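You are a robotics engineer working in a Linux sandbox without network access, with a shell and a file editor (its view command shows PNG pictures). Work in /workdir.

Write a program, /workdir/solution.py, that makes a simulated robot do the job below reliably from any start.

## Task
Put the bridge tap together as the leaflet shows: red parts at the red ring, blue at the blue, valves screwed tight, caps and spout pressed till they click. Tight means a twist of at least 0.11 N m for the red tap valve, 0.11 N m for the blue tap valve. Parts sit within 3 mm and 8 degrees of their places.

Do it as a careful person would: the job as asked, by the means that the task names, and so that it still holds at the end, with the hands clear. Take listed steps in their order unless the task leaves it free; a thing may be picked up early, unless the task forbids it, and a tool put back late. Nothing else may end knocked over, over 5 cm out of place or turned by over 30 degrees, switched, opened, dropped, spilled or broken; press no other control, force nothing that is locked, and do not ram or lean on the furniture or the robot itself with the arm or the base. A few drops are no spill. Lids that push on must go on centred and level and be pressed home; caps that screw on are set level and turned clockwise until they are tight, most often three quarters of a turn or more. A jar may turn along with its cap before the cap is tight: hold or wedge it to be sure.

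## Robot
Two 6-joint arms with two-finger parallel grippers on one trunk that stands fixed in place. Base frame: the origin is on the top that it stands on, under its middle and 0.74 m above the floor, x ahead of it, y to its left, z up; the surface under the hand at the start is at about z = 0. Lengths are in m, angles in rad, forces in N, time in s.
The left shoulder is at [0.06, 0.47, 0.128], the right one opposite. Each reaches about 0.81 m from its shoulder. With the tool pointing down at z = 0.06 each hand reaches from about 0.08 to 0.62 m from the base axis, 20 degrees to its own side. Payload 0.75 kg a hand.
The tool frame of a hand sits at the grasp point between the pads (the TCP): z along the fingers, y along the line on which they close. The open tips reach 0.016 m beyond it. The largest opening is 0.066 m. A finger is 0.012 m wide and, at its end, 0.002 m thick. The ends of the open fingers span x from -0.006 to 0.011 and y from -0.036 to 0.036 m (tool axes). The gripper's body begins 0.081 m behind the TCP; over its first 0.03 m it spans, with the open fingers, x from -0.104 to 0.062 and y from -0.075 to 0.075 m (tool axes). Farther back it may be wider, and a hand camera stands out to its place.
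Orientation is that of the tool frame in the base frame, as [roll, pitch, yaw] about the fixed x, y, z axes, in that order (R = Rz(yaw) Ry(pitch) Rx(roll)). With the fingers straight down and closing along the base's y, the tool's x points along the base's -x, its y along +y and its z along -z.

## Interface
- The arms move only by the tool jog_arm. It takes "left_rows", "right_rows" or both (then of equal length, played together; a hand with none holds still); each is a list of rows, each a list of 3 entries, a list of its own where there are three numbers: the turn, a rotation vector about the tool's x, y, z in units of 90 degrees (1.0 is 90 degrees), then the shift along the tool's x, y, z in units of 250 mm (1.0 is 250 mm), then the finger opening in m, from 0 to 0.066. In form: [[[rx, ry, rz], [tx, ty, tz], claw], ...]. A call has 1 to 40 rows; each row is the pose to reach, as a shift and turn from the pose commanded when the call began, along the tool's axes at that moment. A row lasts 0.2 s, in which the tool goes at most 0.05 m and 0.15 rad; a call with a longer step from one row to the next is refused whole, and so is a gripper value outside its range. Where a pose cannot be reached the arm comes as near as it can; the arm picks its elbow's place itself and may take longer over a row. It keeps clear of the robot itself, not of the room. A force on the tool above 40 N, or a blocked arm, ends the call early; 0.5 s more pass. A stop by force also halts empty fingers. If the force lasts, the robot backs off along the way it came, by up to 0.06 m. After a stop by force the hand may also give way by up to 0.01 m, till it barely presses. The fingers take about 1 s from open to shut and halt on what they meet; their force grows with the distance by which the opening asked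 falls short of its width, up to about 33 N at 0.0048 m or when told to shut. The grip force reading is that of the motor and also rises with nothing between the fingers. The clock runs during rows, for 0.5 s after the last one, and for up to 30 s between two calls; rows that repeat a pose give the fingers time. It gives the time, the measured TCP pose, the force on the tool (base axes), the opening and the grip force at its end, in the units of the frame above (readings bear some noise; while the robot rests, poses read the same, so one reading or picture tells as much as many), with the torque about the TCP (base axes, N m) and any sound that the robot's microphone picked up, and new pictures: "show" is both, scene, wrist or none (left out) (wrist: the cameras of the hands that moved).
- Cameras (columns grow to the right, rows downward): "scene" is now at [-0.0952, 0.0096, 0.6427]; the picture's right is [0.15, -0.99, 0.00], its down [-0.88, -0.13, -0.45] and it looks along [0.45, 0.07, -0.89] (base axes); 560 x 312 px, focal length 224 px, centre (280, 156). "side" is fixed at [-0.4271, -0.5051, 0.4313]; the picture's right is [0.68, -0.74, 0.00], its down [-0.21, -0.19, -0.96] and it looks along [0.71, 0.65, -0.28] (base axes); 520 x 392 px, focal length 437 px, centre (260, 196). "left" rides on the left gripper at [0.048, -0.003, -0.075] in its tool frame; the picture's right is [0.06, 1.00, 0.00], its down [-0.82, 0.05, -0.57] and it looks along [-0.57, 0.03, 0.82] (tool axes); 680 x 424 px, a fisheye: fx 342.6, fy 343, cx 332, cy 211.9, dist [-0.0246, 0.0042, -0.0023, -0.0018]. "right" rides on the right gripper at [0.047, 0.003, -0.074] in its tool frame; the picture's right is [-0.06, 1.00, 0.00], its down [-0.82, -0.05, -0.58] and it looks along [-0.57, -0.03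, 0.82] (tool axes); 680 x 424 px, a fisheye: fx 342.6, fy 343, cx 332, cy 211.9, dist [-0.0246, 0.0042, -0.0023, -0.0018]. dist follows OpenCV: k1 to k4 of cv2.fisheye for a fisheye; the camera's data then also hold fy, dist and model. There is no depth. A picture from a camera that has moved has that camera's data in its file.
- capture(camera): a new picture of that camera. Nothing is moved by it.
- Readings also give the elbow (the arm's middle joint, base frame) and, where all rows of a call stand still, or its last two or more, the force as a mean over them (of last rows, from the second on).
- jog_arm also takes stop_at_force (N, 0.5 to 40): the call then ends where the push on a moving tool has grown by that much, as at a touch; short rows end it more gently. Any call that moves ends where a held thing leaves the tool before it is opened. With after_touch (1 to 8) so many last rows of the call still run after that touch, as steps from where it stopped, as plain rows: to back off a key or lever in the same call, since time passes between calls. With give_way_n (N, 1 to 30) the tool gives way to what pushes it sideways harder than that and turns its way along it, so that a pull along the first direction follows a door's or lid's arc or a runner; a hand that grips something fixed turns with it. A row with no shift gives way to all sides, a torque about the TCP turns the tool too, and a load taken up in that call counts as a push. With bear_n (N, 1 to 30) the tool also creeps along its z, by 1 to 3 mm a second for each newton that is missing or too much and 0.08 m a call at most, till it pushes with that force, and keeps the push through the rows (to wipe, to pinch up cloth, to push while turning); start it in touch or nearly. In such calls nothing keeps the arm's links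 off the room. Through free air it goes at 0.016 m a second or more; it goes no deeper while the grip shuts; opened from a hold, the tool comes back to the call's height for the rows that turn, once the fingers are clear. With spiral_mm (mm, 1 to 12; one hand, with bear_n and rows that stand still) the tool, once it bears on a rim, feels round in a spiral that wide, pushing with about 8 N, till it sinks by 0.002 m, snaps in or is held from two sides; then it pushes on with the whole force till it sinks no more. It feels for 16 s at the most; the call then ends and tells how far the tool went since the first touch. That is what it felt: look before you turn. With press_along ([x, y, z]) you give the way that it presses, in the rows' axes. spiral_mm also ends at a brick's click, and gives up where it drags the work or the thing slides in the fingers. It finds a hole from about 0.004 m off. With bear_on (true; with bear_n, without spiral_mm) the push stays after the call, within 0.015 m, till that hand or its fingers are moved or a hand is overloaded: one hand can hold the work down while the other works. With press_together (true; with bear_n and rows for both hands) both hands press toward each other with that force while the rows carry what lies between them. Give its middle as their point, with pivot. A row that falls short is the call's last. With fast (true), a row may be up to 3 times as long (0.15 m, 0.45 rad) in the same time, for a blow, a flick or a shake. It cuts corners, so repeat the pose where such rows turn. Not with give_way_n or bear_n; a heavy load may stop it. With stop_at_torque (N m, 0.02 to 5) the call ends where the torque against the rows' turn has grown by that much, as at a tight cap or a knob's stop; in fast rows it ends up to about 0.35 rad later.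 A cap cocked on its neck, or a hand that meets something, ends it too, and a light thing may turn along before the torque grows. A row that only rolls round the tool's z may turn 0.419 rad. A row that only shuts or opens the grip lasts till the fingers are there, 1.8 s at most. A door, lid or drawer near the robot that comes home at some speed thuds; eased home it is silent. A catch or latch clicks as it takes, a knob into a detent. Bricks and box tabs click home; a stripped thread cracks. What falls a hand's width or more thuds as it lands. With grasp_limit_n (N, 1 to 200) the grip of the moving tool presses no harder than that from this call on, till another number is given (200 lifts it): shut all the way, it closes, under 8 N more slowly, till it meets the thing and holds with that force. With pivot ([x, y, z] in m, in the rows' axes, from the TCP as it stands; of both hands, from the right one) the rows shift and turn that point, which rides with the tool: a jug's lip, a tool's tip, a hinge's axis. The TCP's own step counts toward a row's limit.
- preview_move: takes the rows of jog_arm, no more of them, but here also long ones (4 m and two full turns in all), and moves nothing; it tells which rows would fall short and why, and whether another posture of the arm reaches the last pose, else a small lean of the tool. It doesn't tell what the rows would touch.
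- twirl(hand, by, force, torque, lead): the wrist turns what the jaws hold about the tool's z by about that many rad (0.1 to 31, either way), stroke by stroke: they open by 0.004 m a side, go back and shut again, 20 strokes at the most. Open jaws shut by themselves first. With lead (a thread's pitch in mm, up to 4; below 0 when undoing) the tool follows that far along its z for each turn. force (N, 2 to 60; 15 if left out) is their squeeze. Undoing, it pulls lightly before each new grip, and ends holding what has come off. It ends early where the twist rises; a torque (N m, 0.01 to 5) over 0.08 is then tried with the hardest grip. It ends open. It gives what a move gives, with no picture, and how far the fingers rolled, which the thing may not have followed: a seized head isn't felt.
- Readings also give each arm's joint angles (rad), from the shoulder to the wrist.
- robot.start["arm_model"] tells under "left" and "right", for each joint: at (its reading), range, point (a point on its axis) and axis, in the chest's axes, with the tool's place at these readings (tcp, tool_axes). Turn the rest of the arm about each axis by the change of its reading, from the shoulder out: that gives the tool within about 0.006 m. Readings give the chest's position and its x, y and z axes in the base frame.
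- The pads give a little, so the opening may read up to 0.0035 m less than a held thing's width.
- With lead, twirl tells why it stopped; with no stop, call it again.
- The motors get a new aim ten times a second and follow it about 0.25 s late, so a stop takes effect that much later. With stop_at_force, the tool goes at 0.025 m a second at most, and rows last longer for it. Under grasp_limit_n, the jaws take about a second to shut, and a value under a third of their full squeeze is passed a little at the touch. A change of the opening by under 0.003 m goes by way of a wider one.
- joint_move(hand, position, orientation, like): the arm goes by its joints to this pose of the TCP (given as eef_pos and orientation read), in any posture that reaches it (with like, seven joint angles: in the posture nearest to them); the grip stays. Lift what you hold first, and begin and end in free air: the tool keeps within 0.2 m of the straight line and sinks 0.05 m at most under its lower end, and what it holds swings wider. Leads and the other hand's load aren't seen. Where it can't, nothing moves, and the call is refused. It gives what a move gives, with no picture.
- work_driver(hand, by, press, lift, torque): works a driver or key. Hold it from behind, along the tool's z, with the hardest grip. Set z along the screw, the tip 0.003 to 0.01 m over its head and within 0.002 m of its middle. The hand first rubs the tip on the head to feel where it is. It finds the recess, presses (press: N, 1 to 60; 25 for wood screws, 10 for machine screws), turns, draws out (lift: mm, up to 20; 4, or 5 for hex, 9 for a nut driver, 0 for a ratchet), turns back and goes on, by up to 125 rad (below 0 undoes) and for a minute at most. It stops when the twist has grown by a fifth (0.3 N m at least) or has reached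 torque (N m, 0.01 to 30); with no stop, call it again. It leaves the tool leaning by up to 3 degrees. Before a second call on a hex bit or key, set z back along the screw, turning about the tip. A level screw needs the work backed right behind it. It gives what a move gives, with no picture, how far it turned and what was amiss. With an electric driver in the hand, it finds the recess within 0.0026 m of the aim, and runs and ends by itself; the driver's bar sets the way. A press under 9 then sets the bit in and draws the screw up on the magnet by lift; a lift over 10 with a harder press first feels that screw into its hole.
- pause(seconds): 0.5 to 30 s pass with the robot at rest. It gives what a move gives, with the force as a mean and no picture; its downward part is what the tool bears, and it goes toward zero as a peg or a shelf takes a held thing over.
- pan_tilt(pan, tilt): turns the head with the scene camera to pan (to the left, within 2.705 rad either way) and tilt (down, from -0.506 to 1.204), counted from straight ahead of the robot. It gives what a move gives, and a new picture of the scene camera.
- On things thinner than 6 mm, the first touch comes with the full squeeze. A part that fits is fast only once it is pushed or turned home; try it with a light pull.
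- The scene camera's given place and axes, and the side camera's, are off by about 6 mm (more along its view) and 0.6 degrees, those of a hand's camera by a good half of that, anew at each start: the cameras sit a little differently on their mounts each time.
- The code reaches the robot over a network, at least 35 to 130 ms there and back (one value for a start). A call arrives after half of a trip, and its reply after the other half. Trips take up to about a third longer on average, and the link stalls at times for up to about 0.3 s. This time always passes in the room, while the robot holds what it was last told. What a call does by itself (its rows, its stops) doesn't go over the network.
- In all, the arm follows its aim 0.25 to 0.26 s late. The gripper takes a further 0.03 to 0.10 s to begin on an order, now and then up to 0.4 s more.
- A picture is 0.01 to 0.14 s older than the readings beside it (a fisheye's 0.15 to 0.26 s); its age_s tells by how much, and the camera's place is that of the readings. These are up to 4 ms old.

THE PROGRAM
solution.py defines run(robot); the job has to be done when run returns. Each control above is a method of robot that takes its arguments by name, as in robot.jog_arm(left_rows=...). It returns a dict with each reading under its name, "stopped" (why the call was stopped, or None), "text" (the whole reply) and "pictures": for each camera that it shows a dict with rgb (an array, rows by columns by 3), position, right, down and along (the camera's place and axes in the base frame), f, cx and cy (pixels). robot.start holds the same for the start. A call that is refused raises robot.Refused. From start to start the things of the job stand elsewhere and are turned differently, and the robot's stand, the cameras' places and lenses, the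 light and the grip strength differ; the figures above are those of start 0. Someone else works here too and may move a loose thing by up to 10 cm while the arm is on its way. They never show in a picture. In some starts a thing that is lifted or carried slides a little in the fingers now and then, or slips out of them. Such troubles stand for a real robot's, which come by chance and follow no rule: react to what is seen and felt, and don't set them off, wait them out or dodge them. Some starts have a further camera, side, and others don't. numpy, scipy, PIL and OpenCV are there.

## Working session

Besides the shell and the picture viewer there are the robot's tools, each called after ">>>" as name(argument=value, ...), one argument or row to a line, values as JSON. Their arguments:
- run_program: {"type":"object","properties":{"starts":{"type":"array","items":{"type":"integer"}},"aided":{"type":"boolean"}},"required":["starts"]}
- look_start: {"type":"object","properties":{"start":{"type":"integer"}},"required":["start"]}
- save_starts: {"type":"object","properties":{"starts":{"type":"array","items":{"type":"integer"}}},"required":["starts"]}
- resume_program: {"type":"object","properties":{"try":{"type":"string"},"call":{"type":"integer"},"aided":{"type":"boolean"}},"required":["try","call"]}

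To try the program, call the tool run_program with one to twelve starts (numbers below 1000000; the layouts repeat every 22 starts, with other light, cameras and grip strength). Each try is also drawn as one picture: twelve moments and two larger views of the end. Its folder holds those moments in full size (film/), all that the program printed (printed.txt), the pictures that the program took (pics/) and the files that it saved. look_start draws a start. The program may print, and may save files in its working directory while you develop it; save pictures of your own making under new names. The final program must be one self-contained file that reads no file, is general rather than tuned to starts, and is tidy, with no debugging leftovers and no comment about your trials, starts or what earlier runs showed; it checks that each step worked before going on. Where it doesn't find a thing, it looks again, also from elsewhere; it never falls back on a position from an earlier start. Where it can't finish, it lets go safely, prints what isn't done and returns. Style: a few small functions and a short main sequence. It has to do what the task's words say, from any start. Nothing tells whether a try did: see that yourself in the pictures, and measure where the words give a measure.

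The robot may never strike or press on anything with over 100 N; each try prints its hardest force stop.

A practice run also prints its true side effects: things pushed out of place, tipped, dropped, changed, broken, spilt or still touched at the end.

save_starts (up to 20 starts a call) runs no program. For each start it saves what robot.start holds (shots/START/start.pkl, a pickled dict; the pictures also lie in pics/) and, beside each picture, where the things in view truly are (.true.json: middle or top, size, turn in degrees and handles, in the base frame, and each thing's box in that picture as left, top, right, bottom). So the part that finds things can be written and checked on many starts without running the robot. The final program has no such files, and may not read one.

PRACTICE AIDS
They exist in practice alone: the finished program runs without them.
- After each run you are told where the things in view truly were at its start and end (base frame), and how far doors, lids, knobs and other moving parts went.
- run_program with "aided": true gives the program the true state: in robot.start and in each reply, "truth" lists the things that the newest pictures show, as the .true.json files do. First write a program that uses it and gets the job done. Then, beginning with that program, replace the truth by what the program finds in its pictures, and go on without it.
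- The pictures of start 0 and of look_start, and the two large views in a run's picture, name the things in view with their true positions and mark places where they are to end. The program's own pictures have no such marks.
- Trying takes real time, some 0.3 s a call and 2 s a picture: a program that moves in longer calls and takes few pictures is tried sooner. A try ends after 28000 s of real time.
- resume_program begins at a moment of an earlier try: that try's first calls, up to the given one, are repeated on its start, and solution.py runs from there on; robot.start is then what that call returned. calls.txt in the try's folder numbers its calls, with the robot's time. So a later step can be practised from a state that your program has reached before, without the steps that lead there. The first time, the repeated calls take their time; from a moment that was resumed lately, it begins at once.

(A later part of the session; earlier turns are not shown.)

>>> run_program(
  starts=[143,144,145,146,147,148,149,150,151,152,153],
  aided=true,
)

```text
start 143: the program ran to its end; ended at 1241 s after 548 calls; force stops 0; side effects: none; picture: runs/037_start143/film.png
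truly, at the start (base frame, m): bridge tap body middle [0.297, 0.11, 0.047], turned -85.0 degrees; valve shroud middle [0.468, 0.44, 0.022], turned 148.0 degrees; cross head middle [0.343, 0.4, 0.019], turned -104.0 degrees; valve shroud middle [0.427, 0.304, 0.022], turned 145.0 degrees; cross head middle [0.125, 0.235, 0.01], turned 126.0 degrees; red tap valve middle [0.293, 0.522, 0.05], turned -121.0 degrees; red index cap middle [0.278, -0.14, 0.017], turned -165.0 degrees; blue tap valve middle [0.336, 0.335, 0.05], turned 20.0 degrees; blue index cap middle [0.45, -0.152, 0.017], turned 147.0 degrees; swan neck spout middle [0.357, -0.22, 0.102], turned -85.0 degrees; bridge tap parts board middle [0.312, -0.184, 0.05], turned -85.0 degrees; bridge tap parts board middle [0.325, 0.425, 0.021], turned -90.0 degrees; bridge tap leaflet middle [0.618, 0.056, 0.133], turned -79.0 degrees
truly, at the end (base frame, m): bridge tap body middle [0.296, 0.11, 0.047], turned -86.0 degrees; valve shroud middle [0.302, 0.035, 0.099], turned 115.0 degrees; cross head middle [0.29, 0.185, 0.122], turned -87.0 degrees; valve shroud middle [0.291, 0.185, 0.099], turned 130.0 degrees; cross head middle [0.302, 0.035, 0.122], turned -177.0 degrees; red tap valve middle [0.29, 0.185, 0.099], turned -129.0 degrees; red index cap middle [0.29, 0.185, 0.14], turned -162.0 degrees; blue tap valve middle [0.301, 0.036, 0.099], turned -11.0 degrees; blue index cap middle [0.301, 0.036, 0.14], turned 177.0 degrees; swan neck spout middle [0.242, 0.106, 0.157], turned -85.0 degrees; bridge tap parts board middle [0.325, 0.425, 0.021], turned -90.0 degrees; brown spares box left lid wing middle [0.439, -0.559, 0.002], turned to 0.0 degrees (shut 90.0, open 0.0); brown spares box left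 back ear middle [0.425, -0.658, 0.002], turned to 0.0 degrees (shut 90.0, open 0.0); brown spares box tuck flap middle [0.56, -0.468, 0.002], turned to -0.0 degrees (shut 90.0, open 0.0); brown spares box lid middle [0.56, -0.561, 0.002], turned to -0.0 degrees (shut 90.0, open 0.0); blue hinge carton middle [0.23, -0.73, 0.01], turned 86.0 degrees
truly, parts that move: brown spares box left lid wing turns from 90 (shut) to 0 (open) degrees: 0 at the start, 0 to 0 on the way, 0 at the end; brown spares box left back ear turns from 90 (shut) to 0 (open) degrees: 0 at the start, 0 to 0 on the way, 0 at the end; brown spares box tuck flap turns from 90 (shut) to 0 (open) degrees: -0 at the start, -0 to -0 on the way, -0 at the end; brown spares box lid turns from 90 (shut) to 0 (open) degrees: -0 at the start, -0 to -0 on the way, -0 at the end
#252 Trouble: the shroud has left the fingers.
#357 Trouble: the fingers did not close well on the cap.
#549 The tap is together.

start 144: the program ran to its end; ended at 1047 s after 459 calls; force stops 0; side effects: none; picture: runs/037_start144/film.png
truly, at the start (base frame, m): bridge tap body middle [0.258, 0.084, 0.047], turned 31.0 degrees; valve shroud middle [0.277, 0.441, 0.022], turned 151.0 degrees; cross head middle [0.564, 0.428, 0.01], turned -164.0 degrees; valve shroud middle [0.227, 0.381, 0.022], turned -9.0 degrees; cross head middle [0.187, 0.284, 0.019], turned 9.0 degrees; red tap valve middle [0.497, 0.364, 0.041], turned -12.0 degrees; red index cap middle [0.256, -0.13, 0.017], turned 171.0 degrees; blue tap valve middle [0.385, 0.269, 0.05], turned 26.0 degrees; blue index cap middle [0.433, -0.206, 0.017], turned -66.0 degrees; swan neck spout middle [0.344, -0.275, 0.102], turned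 -97.0 degrees; bridge tap parts board middle [0.325, 0.375, 0.021], turned -90.0 degrees; bridge tap parts board middle [0.308, -0.23, 0.05], turned -97.0 degrees; bridge tap leaflet middle [0.62, -0.001, 0.133], turned -82.0 degrees
truly, at the end (base frame, m): bridge tap body middle [0.257, 0.086, 0.047], turned 31.0 degrees; valve shroud middle [0.321, 0.124, 0.099], turned 152.0 degrees; cross head middle [0.193, 0.047, 0.122], turned -150.0 degrees; valve shroud middle [0.193, 0.046, 0.099], turned -5.0 degrees; cross head middle [0.321, 0.125, 0.122], turned 30.0 degrees; red tap valve middle [0.193, 0.047, 0.099], turned -13.0 degrees; red index cap middle [0.193, 0.047, 0.14], turned -173.0 degrees; blue tap valve middle [0.321, 0.125, 0.099], turned 33.0 degrees; blue index cap middle [0.321, 0.125, 0.14], turned 40.0 degrees; swan neck spout middle [0.287, 0.042, 0.157], turned 33.0 degrees; bridge tap parts board middle [0.325, 0.375, 0.021], turned -90.0 degrees; brown spares box left lid wing middle [0.439, -0.609, 0.002], turned to 0.0 degrees (shut 90.0, open 0.0); bridge tap parts board middle [0.308, -0.23, 0.05], turned -97.0 degrees; brown spares box tuck flap middle [0.56, -0.518, 0.002], turned to -0.0 degrees (shut 90.0, open 0.0); brown spares box left back ear middle [0.425, -0.708, 0.002], turned to 0.0 degrees (shut 90.0, open 0.0); brown spares box lid middle [0.56, -0.611, 0.002], turned to -0.0 degrees (shut 90.0, open 0.0)
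truly, parts that move: brown spares box left lid wing turns from 90 (shut) to 0 (open) degrees: 0 at the start, 0 to 0 on the way, 0 at the end; brown spares box tuck flap turns from 90 (shut) to 0 (open) degrees: -0 at the start, -0 to -0 on the way, -0 at the end; brown spares box left back ear turns from 90 (shut) to 0 (open) degrees: 0 at the start, 0 to 0 on the way, 0 at the end; brown spares box lid turns from 90 (shut) to 0 (open) degrees: -0 at the start, -0 to -0 on the way, -0 at the end
#460 The tap is together.

start 145: the program ran to its end; ended at 1135 s after 466 calls; force stops 0; side effects: none; picture: runs/037_start145/film.png
truly, at the start (base frame, m): bridge tap body middle [0.263, -0.034, 0.047], turned -122.0 degrees; valve shroud middle [0.335, 0.376, 0.022], turned 25.0 degrees; cross head middle [0.058, 0.308, 0.01], turned -28.0 degrees; valve shroud middle [0.399, 0.393, 0.022], turned 128.0 degrees; cross head middle [0.11, 0.195, 0.01], turned -82.0 degrees; red tap valve middle [0.473, 0.367, 0.05], turned -89.0 degrees; red index cap middle [0.311, -0.36, 0.017], turned -35.0 degrees; blue tap valve middle [0.422, 0.17, 0.05], turned -13.0 degrees; blue index cap middle [0.359, -0.327, 0.017], turned 176.0 degrees; swan neck spout middle [0.324, -0.419, 0.102], turned -98.0 degrees; bridge tap parts board middle [0.288, -0.374, 0.05], turned -98.0 degrees; bridge tap leaflet middle [0.614, -0.1, 0.133], turned -84.0 degrees; bridge tap parts board middle [0.325, 0.275, 0.021], turned -90.0 degrees
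truly, at the end (base frame, m): bridge tap body middle [0.261, -0.034, 0.047], turned -121.0 degrees; valve shroud middle [0.224, -0.099, 0.099], turned -43.0 degrees; cross head middle [0.299, 0.03, 0.122], turned -28.0 degrees; valve shroud middle [0.3, 0.03, 0.099], turned 142.0 degrees; cross head middle [0.222, -0.099, 0.122], turned -120.0 degrees; red tap valve middle [0.3, 0.03, 0.099], turned -118.0 degrees; red index cap middle [0.3, 0.03, 0.14], turned 162.0 degrees; blue tap valve middle [0.223, -0.099, 0.099], turned -6.0 degrees; blue index cap middle [0.223, -0.099, 0.14], turned -140.0 degrees; swan neck spout middle [0.215, -0.007, 0.157], turned -120.0 degrees; bridge tap parts board middle [0.288, -0.374, 0.05], turned -98.0 degrees; bridge tap parts board middle [0.325, 0.275, 0.021], turned -90.0 degrees; brown spares box left lid wing middle [0.439, -0.709, 0.002], turned to 0.0 degrees (shut 90.0, open 0.0); brown spares box tuck flap middle [0.56, -0.618, 0.002], turned to -0.0 degrees (shut 90.0, open 0.0)
truly, parts that move: brown spares box left lid wing turns from 90 (shut) to 0 (open) degrees: 0 at the start, 0 to 0 on the way, 0 at the end; brown spares box tuck flap turns from 90 (shut) to 0 (open) degrees: -0 at the start, -0 to -0 on the way, -0 at the end; brown spares box lid turns from 90 (shut) to 0 (open) degrees: -0 at the start, -0 to -0 on the way, -0 at the end; brown spares box left back ear turns from 90 (shut) to 0 (open) degrees: 0 at the start, 0 to 0 on the way, 0 at the end
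#233 Trouble: the shroud has left the fingers.
#467 The tap is together.

start 146: the program ran to its end; ended at 1115 s after 452 calls; force stops 0; side effects: none; picture: runs/037_start146/film.png
truly, at the start (base frame, m): bridge tap body middle [0.236, 0.09, 0.047], turned 173.0 degrees; valve shroud middle [0.287, 0.503, 0.022], turned 86.0 degrees; cross head middle [0.35, 0.361, 0.019], turned 3.0 degrees; valve shroud middle [0.42, 0.243, 0.013], turned 146.0 degrees; cross head middle [0.536, 0.536, 0.01], turned 14.0 degrees; red tap valve middle [0.339, 0.482, 0.05], turned 101.0 degrees; red index cap middle [0.252, -0.151, 0.017], turned 104.0 degrees; blue tap valve middle [0.443, 0.39, 0.05], turned -94.0 degrees; blue index cap middle [0.277, -0.108, 0.017], turned -153.0 degrees; swan neck spout middle [0.308, -0.231, 0.102], turned -88.0 degrees; bridge tap parts board middle [0.325, 0.425, 0.021], turned -90.0 degrees; bridge tap parts board middle [0.265, -0.193, 0.05], turned -88.0 degrees; bridge tap leaflet middle [0.619, 0.069, 0.133], turned -80.0 degrees
truly, at the end (base frame, m): bridge tap body middle [0.233, 0.098, 0.047], turned 174.0 degrees; valve shroud middle [0.159, 0.105, 0.099], turned 80.0 degrees; cross head middle [0.308, 0.09, 0.122], turned -6.0 degrees; valve shroud middle [0.309, 0.09, 0.099], turned 140.0 degrees; cross head middle [0.159, 0.106, 0.122], turned -6.0 degrees; red tap valve middle [0.308, 0.09, 0.099], turned 92.0 degrees; red index cap middle [0.308, 0.09, 0.14], turned 111.0 degrees; blue tap valve middle [0.159, 0.106, 0.099], turned -95.0 degrees; blue index cap middle [0.159, 0.106, 0.14], turned -159.0 degrees; swan neck spout middle [0.24, 0.151, 0.157], turned 173.0 degrees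; bridge tap parts board middle [0.325, 0.425, 0.021], turned -90.0 degrees; brown spares box left lid wing middle [0.439, -0.559, 0.002], turned to 0.0 degrees (shut 90.0, open 0.0); brown spares box left back ear middle [0.425, -0.658, 0.002], turned to 0.0 degrees (shut 90.0, open 0.0); brown spares box tuck flap middle [0.56, -0.468, 0.002], turned to -0.0 degrees (shut 90.0, open 0.0); bridge tap parts board middle [0.265, -0.193, 0.05], turned -88.0 degrees; brown spares box lid middle [0.56, -0.561, 0.002], turned to -0.0 degrees (shut 90.0, open 0.0)
truly, parts that move: brown spares box left lid wing turns from 90 (shut) to 0 (open) degrees: 0 at the start, 0 to 0 on the way, 0 at the end; brown spares box left back ear turns from 90 (shut) to 0 (open) degrees: 0 at the start, 0 to 0 on the way, 0 at the end; brown spares box tuck flap turns from 90 (shut) to 0 (open) degrees: -0 at the start, -0 to -0 on the way, -0 at the end; brown spares box lid turns from 90 (shut) to 0 (open) degrees: -0 at the start, -0 to -0 on the way, -0 at the end
#453 The tap is together.

start 147: the program ran to its end; ended at 1160 s after 507 calls; force stops 0; side effects: none; picture: runs/037_start147/film.png
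truly, at the start (base frame, m): bridge tap body middle [0.249, 0.109, 0.047], turned -91.0 degrees; valve shroud middle [0.101, 0.342, 0.013], turned 37.0 degrees; cross head middle [0.21, 0.504, 0.019], turned 134.0 degrees; valve shroud middle [0.31, 0.307, 0.022], turned -48.0 degrees; cross head middle [0.18, 0.308, 0.019], turned 4.0 degrees; red tap valve middle [0.545, 0.496, 0.011], turned -102.0 degrees; red index cap middle [0.208, -0.098, 0.017], turned -67.0 degrees; blue tap valve middle [0.395, 0.28, 0.041], turned 38.0 degrees; blue index cap middle [0.341, -0.227, 0.017], turned -159.0 degrees; swan neck spout middle [0.326, -0.27, 0.102], turned -99.0 degrees; brown spares box left lid wing middle [0.439, -0.559, 0.002], turned to 0.0 degrees (shut 90.0, open 0.0); bridge tap parts board middle [0.325, 0.425, 0.021], turned -90.0 degrees; brown spares box tuck flap middle [0.56, -0.468, 0.002], turned to -0.0 degrees (shut 90.0, open 0.0); brown spares box lid middle [0.56, -0.561, 0.002], turned to -0.0 degrees (shut 90.0, open 0.0); brown spares box left back ear middle [0.425, -0.658, 0.002], turned to 0.0 degrees (shut 90.0, open 0.0); brown spares box back wall middle [0.56, -0.657, 0.002], turned to -0.0 degrees (shut 90.0, open 0.0)
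truly, at the end (base frame, m): bridge tap body middle [0.246, 0.111, 0.047], turned -91.0 degrees; valve shroud middle [0.248, 0.186, 0.099], turned 34.0 degrees; cross head middle [0.248, 0.186, 0.122], turned 88.0 degrees; valve shroud middle [0.245, 0.035, 0.099], turned -64.0 degrees; cross head middle [0.245, 0.036, 0.122], turned -1.0 degrees; red tap valve middle [0.247, 0.186, 0.099], turned -47.0 degrees; red index cap middle [0.247, 0.186, 0.14], turned -40.0 degrees; blue tap valve middle [0.245, 0.036, 0.099], turned 37.0 degrees; blue index cap middle [0.245, 0.036, 0.14], turned -26.0 degrees; swan neck spout middle [0.193, 0.112, 0.157], turned -91.0 degrees; bridge tap parts board middle [0.325, 0.425, 0.021], turned -90.0 degrees; brown spares box left lid wing middle [0.439, -0.559, 0.002], turned to 0.0 degrees (shut 90.0, open 0.0); brown spares box left back ear middle [0.425, -0.658, 0.002], turned to 0.0 degrees (shut 90.0, open 0.0); bridge tap parts board middle [0.291, -0.224, 0.05], turned -99.0 degrees; brown spares box tuck flap middle [0.56, -0.468, 0.002], turned to -0.0 degrees (shut 90.0, open 0.0); blue hinge carton middle [0.23, -0.73, 0.01], turned 86.0 degrees
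truly, parts that move: brown spares box left lid wing turns from 90 (shut) to 0 (open) degrees: 0 at the start, 0 to 0 on the way, 0 at the end; brown spares box tuck flap turns from 90 (shut) to 0 (open) degrees: -0 at the start, -0 to -0 on the way, -0 at the end; brown spares box lid turns from 90 (shut) to 0 (open) degrees: -0 at the start, -0 to -0 on the way, -0 at the end; brown spares box left back ear turns from 90 (shut) to 0 (open) degrees: 0 at the start, 0 to 0 on the way, 0 at the end; brown spares box back wall turns from 90 (shut) to 0 (open) degrees: -0 at the start, -0 to -0 on the way, -0 at the end
#508 The tap is together.

start 148: the program ran to its end; ended at 1192 s after 516 calls; force stops 0; side effects: none; picture: runs/037_start148/film.png
truly, at the start (base frame, m): bridge tap body middle [0.231, -0.033, 0.047], turned -10.0 degrees; valve shroud middle [0.326, 0.264, 0.022], turned -2.0 degrees; cross head middle [0.486, 0.267, 0.014], turned -130.0 degrees; valve shroud middle [0.157, 0.262, 0.018], turned 174.0 degrees; cross head middle [0.063, 0.279, 0.01], turned 27.0 degrees; red tap valve middle [0.313, 0.341, 0.05], turned 23.0 degrees; red index cap middle [0.197, -0.315, 0.017], turned -127.0 degrees; blue tap valve middle [0.405, 0.172, 0.053], turned -76.0 degrees; blue index cap middle [0.361, -0.288, 0.017], turned -145.0 degrees; swan neck spout middle [0.359, -0.403, 0.102], turned -92.0 degrees; bridge tap parts board middle [0.325, 0.275, 0.021], turned -90.0 degrees; bridge tap parts board middle [0.319, -0.362, 0.05], turned -92.0 degrees; bridge tap leaflet middle [0.613, -0.045, 0.133], turned -97.0 degrees
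truly, at the end (base frame, m): bridge tap body middle [0.23, -0.037, 0.047], turned -10.0 degrees; valve shroud middle [0.157, -0.025, 0.099], turned -41.0 degrees; cross head middle [0.157, -0.024, 0.122], turned 171.0 degrees; valve shroud middle [0.305, -0.05, 0.099], turned -179.0 degrees; cross head middle [0.304, -0.05, 0.122], turned 169.0 degrees; red tap valve middle [0.156, -0.024, 0.099], turned -40.0 degrees; red index cap middle [0.156, -0.024, 0.14], turned -152.0 degrees; blue tap valve middle [0.304, -0.05, 0.099], turned -39.0 degrees; blue index cap middle [0.304, -0.05, 0.14], turned -140.0 degrees; swan neck spout middle [0.222, -0.089, 0.157], turned -9.0 degrees; bridge tap parts board middle [0.319, -0.362, 0.05], turned -92.0 degrees; bridge tap parts board middle [0.325, 0.275, 0.021], turned -90.0 degrees; brown spares box left lid wing middle [0.439, -0.709, 0.002], turned to 0.0 degrees (shut 90.0, open 0.0); brown spares box tuck flap middle [0.56, -0.618, 0.002], turned to -0.0 degrees (shut 90.0, open 0.0); brown spares box lid middle [0.56, -0.711, 0.002], turned to -0.0 degrees (shut 90.0, open 0.0)
truly, parts that move: brown spares box left lid wing turns from 90 (shut) to 0 (open) degrees: 0 at the start, 0 to 0 on the way, 0 at the end; brown spares box tuck flap turns from 90 (shut) to 0 (open) degrees: -0 at the start, -0 to -0 on the way, -0 at the end; brown spares box lid turns from 90 (shut) to 0 (open) degrees: -0 at the start, -0 to -0 on the way, -0 at the end
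#517 The tap is together.

start 149: the program ran to its end; ended at 1150 s after 458 calls; force stops 0; side effects: none; picture: runs/037_start149/film.png
truly, at the start (base frame, m): bridge tap body middle [0.189, 0.203, 0.047], turned -157.0 degrees; valve shroud middle [0.522, 0.528, 0.013], turned 64.0 degrees; cross head middle [0.18, 0.586, 0.019], turned 24.0 degrees; valve shroud middle [0.441, 0.109, 0.013], turned 150.0 degrees; cross head middle [0.276, 0.54, 0.019], turned 155.0 degrees; red tap valve middle [0.438, 0.508, 0.05], turned 166.0 degrees; red index cap middle [0.202, -0.114, 0.017], turned -11.0 degrees; blue tap valve middle [0.484, 0.443, 0.041], turned -112.0 degrees; blue index cap middle [0.305, -0.037, 0.017], turned 60.0 degrees; swan neck spout middle [0.349, -0.169, 0.102], turned -82.0 degrees; brown spares box left lid wing middle [0.439, -0.509, 0.002], turned to 0.0 degrees (shut 90.0, open 0.0); brown spares box left back ear middle [0.425, -0.608, 0.002], turned to 0.0 degrees (shut 90.0, open 0.0); brown spares box lid middle [0.56, -0.511, 0.002], turned to -0.0 degrees (shut 90.0, open 0.0); brown spares box tuck flap middle [0.56, -0.418, 0.002], turned to -0.0 degrees (shut 90.0, open 0.0); brown spares box back wall middle [0.56, -0.607, 0.002], turned to -0.0 degrees (shut 90.0, open 0.0); brown spares box left wall top middle [0.385, -0.705, 0.002], turned to 0.0 degrees (shut 90.0, open 0.0)
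truly, at the end (base frame, m): bridge tap body middle [0.187, 0.205, 0.047], turned -158.0 degrees; valve shroud middle [0.116, 0.177, 0.099], turned 41.0 degrees; cross head middle [0.257, 0.232, 0.122], turned 20.0 degrees; valve shroud middle [0.256, 0.232, 0.099], turned 138.0 degrees; cross head middle [0.117, 0.177, 0.122], turned 112.0 degrees; red tap valve middle [0.256, 0.233, 0.099], turned 142.0 degrees; red index cap middle [0.256, 0.233, 0.14], turned 12.0 degrees; blue tap valve middle [0.117, 0.178, 0.099], turned -129.0 degrees; blue index cap middle [0.117, 0.178, 0.14], turned 71.0 degrees; swan neck spout middle [0.167, 0.255, 0.157], turned -158.0 degrees; bridge tap parts board middle [0.316, 0.485, 0.021], turned -89.0 degrees; brown spares box left lid wing middle [0.439, -0.509, 0.002], turned to 0.0 degrees (shut 90.0, open 0.0); brown spares box left back ear middle [0.425, -0.608, 0.002], turned to 0.0 degrees (shut 90.0, open 0.0); blue hinge carton middle [0.23, -0.68, 0.01], turned 86.0 degrees; brown spares box left inner wall middle [0.351, -0.705, 0.002], turned to 0.0 degrees (shut 90.0, open 0.0); brown spares box left wall top middle [0.385, -0.705, 0.002], turned to 0.0 degrees (shut 90.0, open 0.0)
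truly, parts that move: brown spares box left lid wing turns from 90 (shut) to 0 (open) degrees: 0 at the start, 0 to 0 on the way, 0 at the end; brown spares box left back ear turns from 90 (shut) to 0 (open) degrees: 0 at the start, 0 to 0 on the way, 0 at the end; brown spares box lid turns from 90 (shut) to 0 (open) degrees: -0 at the start, -0 to -0 on the way, -0 at the end; brown spares box tuck flap turns from 90 (shut) to 0 (open) degrees: -0 at the start, -0 to -0 on the way, -0 at the end; brown spares box back wall turns from 90 (shut) to 0 (open) degrees: -0 at the start, -0 to -0 on the way, -0 at the end; brown spares box left wall top turns from 90 (shut) to 0 (open) degrees: 0 at the start, 0 to 0 on the way, 0 at the end; brown spares box left inner wall turns from 90 (shut) to 0 (open) degrees: 0 at the start, 0 to 0 on the way, 0 at the end; brown spares box right lid wing turns from 90 (shut) to 0 (open) degrees: 0 at the start, 0 to 0 on the way, 0 at the end
#459 The tap is together.

start 150: the program ran to its end; ended at 1103 s after 467 calls; force stops 0; side effects: none; picture: runs/037_start150/film.png
truly, at the start (base frame, m): bridge tap body middle [0.258, -0.01, 0.047], turned -156.0 degrees; valve shroud middle [0.317, 0.165, 0.013], turned 71.0 degrees; cross head middle [0.243, 0.489, 0.01], turned 53.0 degrees; valve shroud middle [0.132, 0.191, 0.013], turned 126.0 degrees; cross head middle [0.237, 0.167, 0.01], turned -10.0 degrees; red tap valve middle [0.366, 0.316, 0.05], turned 89.0 degrees; red index cap middle [0.259, -0.206, 0.017], turned -145.0 degrees; blue tap valve middle [0.458, 0.298, 0.05], turned -67.0 degrees; blue index cap middle [0.371, -0.184, 0.017], turned 100.0 degrees; swan neck spout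 middle [0.355, -0.328, 0.102], turned -88.0 degrees; bridge tap parts board middle [0.325, 0.325, 0.021], turned -90.0 degrees; bridge tap leaflet middle [0.609, 0.094, 0.133], turned -94.0 degrees; bridge tap parts board middle [0.312, -0.29, 0.05], turned -88.0 degrees
truly, at the end (base frame, m): bridge tap body middle [0.257, -0.01, 0.047], turned -155.0 degrees; valve shroud middle [0.19, -0.042, 0.099], turned 50.0 degrees; cross head middle [0.326, 0.021, 0.122], turned 115.0 degrees; valve shroud middle [0.326, 0.021, 0.099], turned 132.0 degrees; cross head middle [0.189, -0.042, 0.122], turned -67.0 degrees; red tap valve middle [0.325, 0.021, 0.099], turned 9.0 degrees; red index cap middle [0.325, 0.021, 0.14], turned -123.0 degrees; blue tap valve middle [0.189, -0.042, 0.099], turned -149.0 degrees; blue index cap middle [0.189, -0.042, 0.14], turned 140.0 degrees; swan neck spout middle [0.235, 0.038, 0.157], turned -155.0 degrees; bridge tap parts board middle [0.325, 0.325, 0.021], turned -90.0 degrees; bridge tap parts board middle [0.313, -0.29, 0.05], turned -88.0 degrees; brown spares box left lid wing middle [0.439, -0.659, 0.002], turned to 0.0 degrees (shut 90.0, open 0.0); brown spares box tuck flap middle [0.56, -0.568, 0.002], turned to -0.0 degrees (shut 90.0, open 0.0); brown spares box lid middle [0.56, -0.661, 0.002], turned to -0.0 degrees (shut 90.0, open 0.0); brown spares box left back ear middle [0.425, -0.758, 0.002], turned to 0.0 degrees (shut 90.0, open 0.0)
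truly, parts that move: brown spares box left lid wing turns from 90 (shut) to 0 (open) degrees: 0 at the start, 0 to 0 on the way, 0 at the end; brown spares box tuck flap turns from 90 (shut) to 0 (open) degrees: -0 at the start, -0 to -0 on the way, -0 at the end; brown spares box left back ear turns from 90 (shut) to 0 (open) degrees: 0 at the start, 0 to 0 on the way, 0 at the end; brown spares box lid turns from 90 (shut) to 0 (open) degrees: -0 at the start, -0 to -0 on the way, -0 at the end
#468 The tap is together.

start 151: the program ran to its end; ended at 1810 s after 880 calls; force stops 0; side effects: none; picture: runs/037_start151/film.png
truly, at the start (base frame, m): bridge tap body middle [0.244, 0.063, 0.047], turned -33.0 degrees; valve shroud middle [0.346, 0.377, 0.022], turned 76.0 degrees; cross head middle [0.251, 0.477, 0.019], turned 130.0 degrees; valve shroud middle [0.49, 0.448, 0.018], turned -55.0 degrees; cross head middle [0.094, 0.321, 0.01], turned 112.0 degrees; red tap valve middle [0.462, 0.375, 0.05], turned 104.0 degrees; red index cap middle [0.266, -0.139, 0.017], turned 151.0 degrees; blue tap valve middle [0.449, 0.26, 0.05], turned 158.0 degrees; blue index cap middle [0.478, -0.218, 0.009], turned -57.0 degrees; swan neck spout middle [0.336, -0.27, 0.102], turned -90.0 degrees; brown spares box left lid wing middle [0.439, -0.609, 0.002], turned to 0.0 degrees (shut 90.0, open 0.0); brown spares box tuck flap middle [0.56, -0.518, 0.002], turned to -0.0 degrees (shut 90.0, open 0.0); brown spares box lid middle [0.56, -0.611, 0.002], turned to -0.0 degrees (shut 90.0, open 0.0); brown spares box left back ear middle [0.425, -0.708, 0.002], turned to 0.0 degrees (shut 90.0, open 0.0); bridge tap parts board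 middle [0.325, 0.375, 0.021], turned -90.0 degrees; bridge tap parts board middle [0.295, -0.23, 0.05], turned -90.0 degrees
truly, at the end (base frame, m): bridge tap body middle [0.244, 0.067, 0.047], turned -33.0 degrees; valve shroud middle [0.181, 0.107, 0.099], turned 69.0 degrees; cross head middle [0.308, 0.027, 0.122], turned 147.0 degrees; valve shroud middle [0.307, 0.026, 0.099], turned -74.0 degrees; cross head middle [0.181, 0.107, 0.122], turned 59.0 degrees; red tap valve middle [0.181, 0.108, 0.099], turned 86.0 degrees; red index cap middle [0.181, 0.108, 0.14], turned 146.0 degrees; blue tap valve middle [0.307, 0.027, 0.099], turned 151.0 degrees; blue index cap middle [0.307, 0.027, 0.14], turned -96.0 degrees; swan neck spout middle [0.215, 0.022, 0.157], turned -33.0 degrees; bridge tap parts board middle [0.325, 0.375, 0.021], turned -90.0 degrees; brown spares box left lid wing middle [0.439, -0.609, 0.002], turned to 0.0 degrees (shut 90.0, open 0.0); bridge tap parts board middle [0.295, -0.23, 0.05], turned -90.0 degrees; brown spares box tuck flap middle [0.56, -0.518, 0.002], turned to -0.0 degrees (shut 90.0, open 0.0); brown spares box left back ear middle [0.425, -0.708, 0.002], turned to 0.0 degrees (shut 90.0, open 0.0); brown spares box lid middle [0.56, -0.611, 0.002], turned to -0.0 degrees (shut 90.0, open 0.0)
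truly, parts that move: brown spares box left lid wing turns from 90 (shut) to 0 (open) degrees: 0 at the start, 0 to 0 on the way, 0 at the end; brown spares box tuck flap turns from 90 (shut) to 0 (open) degrees: -0 at the start, -0 to -0 on the way, -0 at the end; brown spares box lid turns from 90 (shut) to 0 (open) degrees: -0 at the start, -0 to -0 on the way, -0 at the end; brown spares box left back ear turns from 90 (shut) to 0 (open) degrees: 0 at the start, 0 to 0 on the way, 0 at the end; brown spares box back wall turns from 90 (shut) to 0 (open) degrees: -0 at the start, -0 to -0 on the way, -0 at the end; brown spares box right lid wing turns from 90 (shut) to 0 (open) degrees: 0 at the start, 0 to 0 on the way, 0 at the end
#267 Trouble: the shroud has left the fingers.
#609 Trouble: the cap does not go on.
#881 The tap is together.

start 152: the program ran to its end; ended at 1370 s after 514 calls; force stops 0; side effects: none; picture: runs/037_start152/film.png
truly, at the start (base frame, m): bridge tap body middle [0.23, -0.033, 0.047], turned 176.0 degrees; valve shroud middle [0.205, 0.357, 0.022], turned 130.0 degrees; cross head middle [0.087, 0.331, 0.01], turned 119.0 degrees; valve shroud middle [0.26, 0.106, 0.013], turned -108.0 degrees; cross head middle [0.163, 0.115, 0.01], turned -155.0 degrees; red tap valve middle [0.306, 0.424, 0.05], turned -77.0 degrees; red index cap middle [0.174, -0.2, 0.017], turned -33.0 degrees; blue tap valve middle [0.318, 0.275, 0.052], turned -16.0 degrees; blue index cap middle [0.412, -0.111, 0.008], turned -116.0 degrees; swan neck spout middle [0.304, -0.337, 0.102], turned -92.0 degrees; bridge tap leaflet middle [0.577, -0.015, 0.133], turned -84.0 degrees; bridge tap parts board middle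 [0.275, 0.325, 0.021], turned -90.0 degrees; bridge tap parts board middle [0.264, -0.295, 0.05], turned -92.0 degrees
truly, at the end (base frame, m): bridge tap body middle [0.229, -0.035, 0.047], turned 175.0 degrees; valve shroud middle [0.155, -0.03, 0.099], turned -123.0 degrees; cross head middle [0.304, -0.042, 0.122], turned -4.0 degrees; valve shroud middle [0.305, -0.042, 0.099], turned -105.0 degrees; cross head middle [0.154, -0.029, 0.122], turned -94.0 degrees; red tap valve middle [0.304, -0.041, 0.099], turned -143.0 degrees; red index cap middle [0.304, -0.041, 0.14], turned -53.0 degrees; blue tap valve middle [0.155, -0.029, 0.099], turned -80.0 degrees; blue index cap middle [0.155, -0.029, 0.14], turned -155.0 degrees; swan neck spout middle [0.233, 0.018, 0.157], turned 176.0 degrees; bridge tap parts board middle [0.275, 0.325, 0.021], turned -90.0 degrees; bridge tap parts board middle [0.264, -0.295, 0.05], turned -92.0 degrees; brown spares box left lid wing middle [0.389, -0.659, 0.002], turned to 0.0 degrees (shut 90.0, open 0.0); brown spares box tuck flap middle [0.51, -0.568, 0.002], turned to -0.0 degrees (shut 90.0, open 0.0); brown spares box lid middle [0.51, -0.661, 0.002], turned to -0.0 degrees (shut 90.0, open 0.0); brown spares box left back ear middle [0.375, -0.758, 0.002], turned to 0.0 degrees (shut 90.0, open 0.0)
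truly, parts that move: brown spares box left lid wing turns from 90 (shut) to 0 (open) degrees: 0 at the start, 0 to 0 on the way, 0 at the end; brown spares box tuck flap turns from 90 (shut) to 0 (open) degrees: -0 at the start, -0 to -0 on the way, -0 at the end; brown spares box lid turns from 90 (shut) to 0 (open) degrees: -0 at the start, -0 to -0 on the way, -0 at the end; brown spares box left back ear turns from 90 (shut) to 0 (open) degrees: 0 at the start, 0 to 0 on the way, 0 at the end
#229 Trouble: the shroud is no longer where it was.
#330 Trouble: the left hand was held up.
#349 Trouble: the left hand does not get where it should.
#363 Trouble: the left hand does not get where it should.
#376 Trouble: the left hand was held up.
#515 The tap is together.

start 153: the program ran to its end; ended at 1110 s after 477 calls; force stops 0; side effects: none; picture: runs/037_start153/film.png
truly, at the start (base frame, m): bridge tap body middle [0.249, -0.028, 0.047], turned 80.0 degrees; valve shroud middle [0.406, 0.064, 0.013], turned 141.0 degrees; cross head middle [0.333, 0.428, 0.01], turned 37.0 degrees; valve shroud middle [0.05, 0.191, 0.013], turned -130.0 degrees; cross head middle [0.202, 0.376, 0.019], turned 87.0 degrees; red tap valve middle [0.452, 0.325, 0.05], turned -67.0 degrees; red index cap middle [0.168, -0.219, 0.017], turned -37.0 degrees; blue tap valve middle [0.425, 0.127, 0.041], turned 119.0 degrees; blue index cap middle [0.319, -0.224, 0.017], turned 57.0 degrees; swan neck spout middle [0.327, -0.36, 0.102], turned -89.0 degrees; bridge tap leaflet middle [0.588, -0.089, 0.133], turned -96.0 degrees; bridge tap parts board middle [0.325, 0.275, 0.021], turned -90.0 degrees; bridge tap parts board middle [0.285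, -0.321, 0.05], turned -89.0 degrees
truly, at the end (base frame, m): bridge tap body middle [0.249, -0.027, 0.047], turned 80.0 degrees; valve shroud middle [0.236, -0.102, 0.099], turned 165.0 degrees; cross head middle [0.262, 0.046, 0.122], turned -11.0 degrees; valve shroud middle [0.263, 0.046, 0.099], turned -124.0 degrees; cross head middle [0.236, -0.101, 0.122], turned 80.0 degrees; red tap valve middle [0.236, -0.101, 0.099], turned -138.0 degrees; red index cap middle [0.236, -0.101, 0.14], turned -47.0 degrees; blue tap valve middle [0.262, 0.047, 0.099], turned 108.0 degrees; blue index cap middle [0.262, 0.047, 0.14], turned 48.0 degrees; swan neck spout middle [0.301, -0.035, 0.157], turned 81.0 degrees; bridge tap parts board middle [0.285, -0.321, 0.05], turned -89.0 degrees; bridge tap parts board middle [0.325, 0.275, 0.021], turned -90.0 degrees; brown spares box left lid wing middle [0.439, -0.709, 0.002], turned to 0.0 degrees (shut 90.0, open 0.0); brown spares box tuck flap middle [0.56, -0.618, 0.002], turned to -0.0 degrees (shut 90.0, open 0.0)
truly, parts that move: brown spares box left lid wing turns from 90 (shut) to 0 (open) degrees: 0 at the start, 0 to 0 on the way, 0 at the end; brown spares box tuck flap turns from 90 (shut) to 0 (open) degrees: -0 at the start, -0 to -0 on the way, -0 at the end; brown spares box lid turns from 90 (shut) to 0 (open) degrees: -0 at the start, -0 to -0 on the way, -0 at the end
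#478 The tap is together.
```

```bash
cd /workdir; ls; wc -l src/*; cat tools/build.sh; cd tools; python3 sm.py 037 | head -150
```

```text
__pycache__
dev
old
pics
runs
shots
solution.py
src
start0
tools
v
  110 src/10_geometry.py
   75 src/20_shapes.py
  111 src/22_models.py
  186 src/30_view.py
  142 src/35_search.py
  202 src/40_arm.py
  160 src/50_bench.py
  152 src/60_survey.py
  431 src/70_work.py
 1569 total
#!/bin/bash
cd /workdir; cat src/*.py "$@" > solution.py; python3 -m py_compile solution.py
## 037_start143
 | bva@6 SURVEYeeeeeeeeTpsm | rva@145 Tpsm | bsh@215 Tpm | rsh@245 T{#251  the held thing left the too} <shroud has left the fingers.> SURVEYe | rsh@260 Tpm | bhe@291 Tpm | rhe@320 Tpm | bca@350 T <fingers did not close well on the ca> SURVEYe | bca@364 Tpm | rca@388 Tpppppppm | msp@474 Tpwwwpwwm | bhe@539 m | rhe@543 m <The tap is together.>  <cpu 219> 
## 037_start144
 | bva@6 SURVEYeeeeeeeeTpsm | rva@157 Tpsm | bsh@238 Tpm | rsh@267 Tpm | bhe@297 Tpm | rhe@326 Tpm | bca@356 Tpm | rca@381 Tpm | msp@404 Tpwwwm | bhe@450 m | rhe@454 m <The tap is together.>  <cpu 170> 
## 037_start145
 | bva@6 SURVEYeeeeeeeeeeTpsm | rva@147 Tpsm | bsh@226 T{#232  the held thing left the too} <shroud has left the fingers.> SURVEYee | bsh@245 Tpm | rsh@276 Tpm | bhe@305 Tpm | rhe@335 Tpm | bca@364 Tpm | rca@388 Tpm | msp@412 Tpwwwm | bhe@457 m | rhe@461 m <The tap is together.>  <cpu 204> 
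## 037_start146
 | bva@6 SURVEYeeeeeeeeeTpsm | rva@145 Tpsm | bsh@222 Tpm | rsh@251 Tpm | bhe@281 Tpm | rhe@310 Tpm | bca@339 Tpm | rca@362 Tppm | msp@397 Tpwwwm | bhe@443 m | rhe@447 m <The tap is together.>  <cpu 207> 
## 037_start147
 | bva@6 SURVEYeeeeeeeeeTpsm | rva@151 SURVEYeeTppsm | bsh@243 Tpm | rsh@273 Tpm | bhe@303 Tpm | rhe@333 Tpm | bca@362 Tpm | rca@387 Tpppppm | msp@452 Tpwwwm | bhe@498 m | rhe@502 m <The tap is together.>  <cpu 199> 
## 037_start148
 | bva@6 SURVEYeeeeeeeeeTpsm | rva@151 Tpsm | bsh@244 Tpm | rsh@277 Tpm | bhe@308 Tpppm | rhe@359 Tppppm | bca@414 Tpm | rca@439 Tpm | msp@463 Tpwwwm | bhe@507 m | rhe@511 m <The tap is together.>  <cpu 190> 
## 037_start149
 | bva@6 SURVEYeeeeeeeeeeTpsm | rva@159 Tpsm | bsh@239 Tpm | rsh@269 Tpm | bhe@299 Tpm | rhe@328 Tpm | bca@357 Tpm | rca@381 Tpm | msp@405 Tpwwwm | bhe@449 m | rhe@453 m <The tap is together.>  <cpu 206> 
## 037_start150
 | bva@6 SURVEYeeeeeeeeeTpsm | rva@152 Tpsm | bsh@234 Tpm | rsh@263 Tpm | bhe@293 Tpm | rhe@323 Tppm | bca@365 Tpm | rca@390 Tpm | msp@414 Tpwwwm | bhe@458 m | rhe@462 m <The tap is together.>  <cpu 202> 
## 037_start151
 | bva@6 SURVEYeeeeeeeeeeeTpsm | rva@149 Tpsm | bsh@229 Tpm | rsh@260 T{#266  the held thing left the too} <shroud has left the fingers.> SURVEYeee | rsh@284 Tpm | bhe@314 Tpppppm | rhe@384 Tpm | bca@413 TDOWNeTpppppppppppppp <cap does not go on.> DOWNeSURVEYee | bca@633 Tpppppppppppppm | rca@802 Tpm | msp@827 Tpwwwm | bhe@871 m | rhe@875 m <The tap is together.>  <cpu 278> 
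## 037_start152
 | bva@6 SURVEYeeeeeeeeeTpsm | rva@142 Tpsm | bsh@225 T <shroud is no longer where it was.> SURVEYe | bsh@236 Tpm | rsh@266 Tpm | bhe@297 Tpm | rhe@325 T{#329 out of reach} <left hand was held up.> SURVEYee | rhe@343 T{#344 out of reach}{#346 out of reach}{#348 out of reach} <left hand does not get where it shou> SURVEYe | rhe@357 T{#358 out of reach}{#360 out of reach}{#362 out of reach} <left hand does not get where it shou> SURVEYe | rhe@371 T{#375 out of reach} <left hand was held up.> SURVEYe | rhe@384 Tpm | bca@414 Tpm | rca@438 Tpm | msp@461 Tpwwwm | bhe@505 m | rhe@509 m <The tap is together.>  <cpu 322> 
## 037_start153
 | bva@6 SURVEYeeeeeeeeTpsm | rva@137 Tpsm | bsh@213 Tpm | rsh@245 Tppm | bhe@284 Tpm | rhe@313 TDOWNeTpm | bca@365 Tpm | rca@389 Tpm | msp@412 Tpwwpwwm | bhe@468 m | rhe@472 m <The tap is together.>  <cpu 198> 
```

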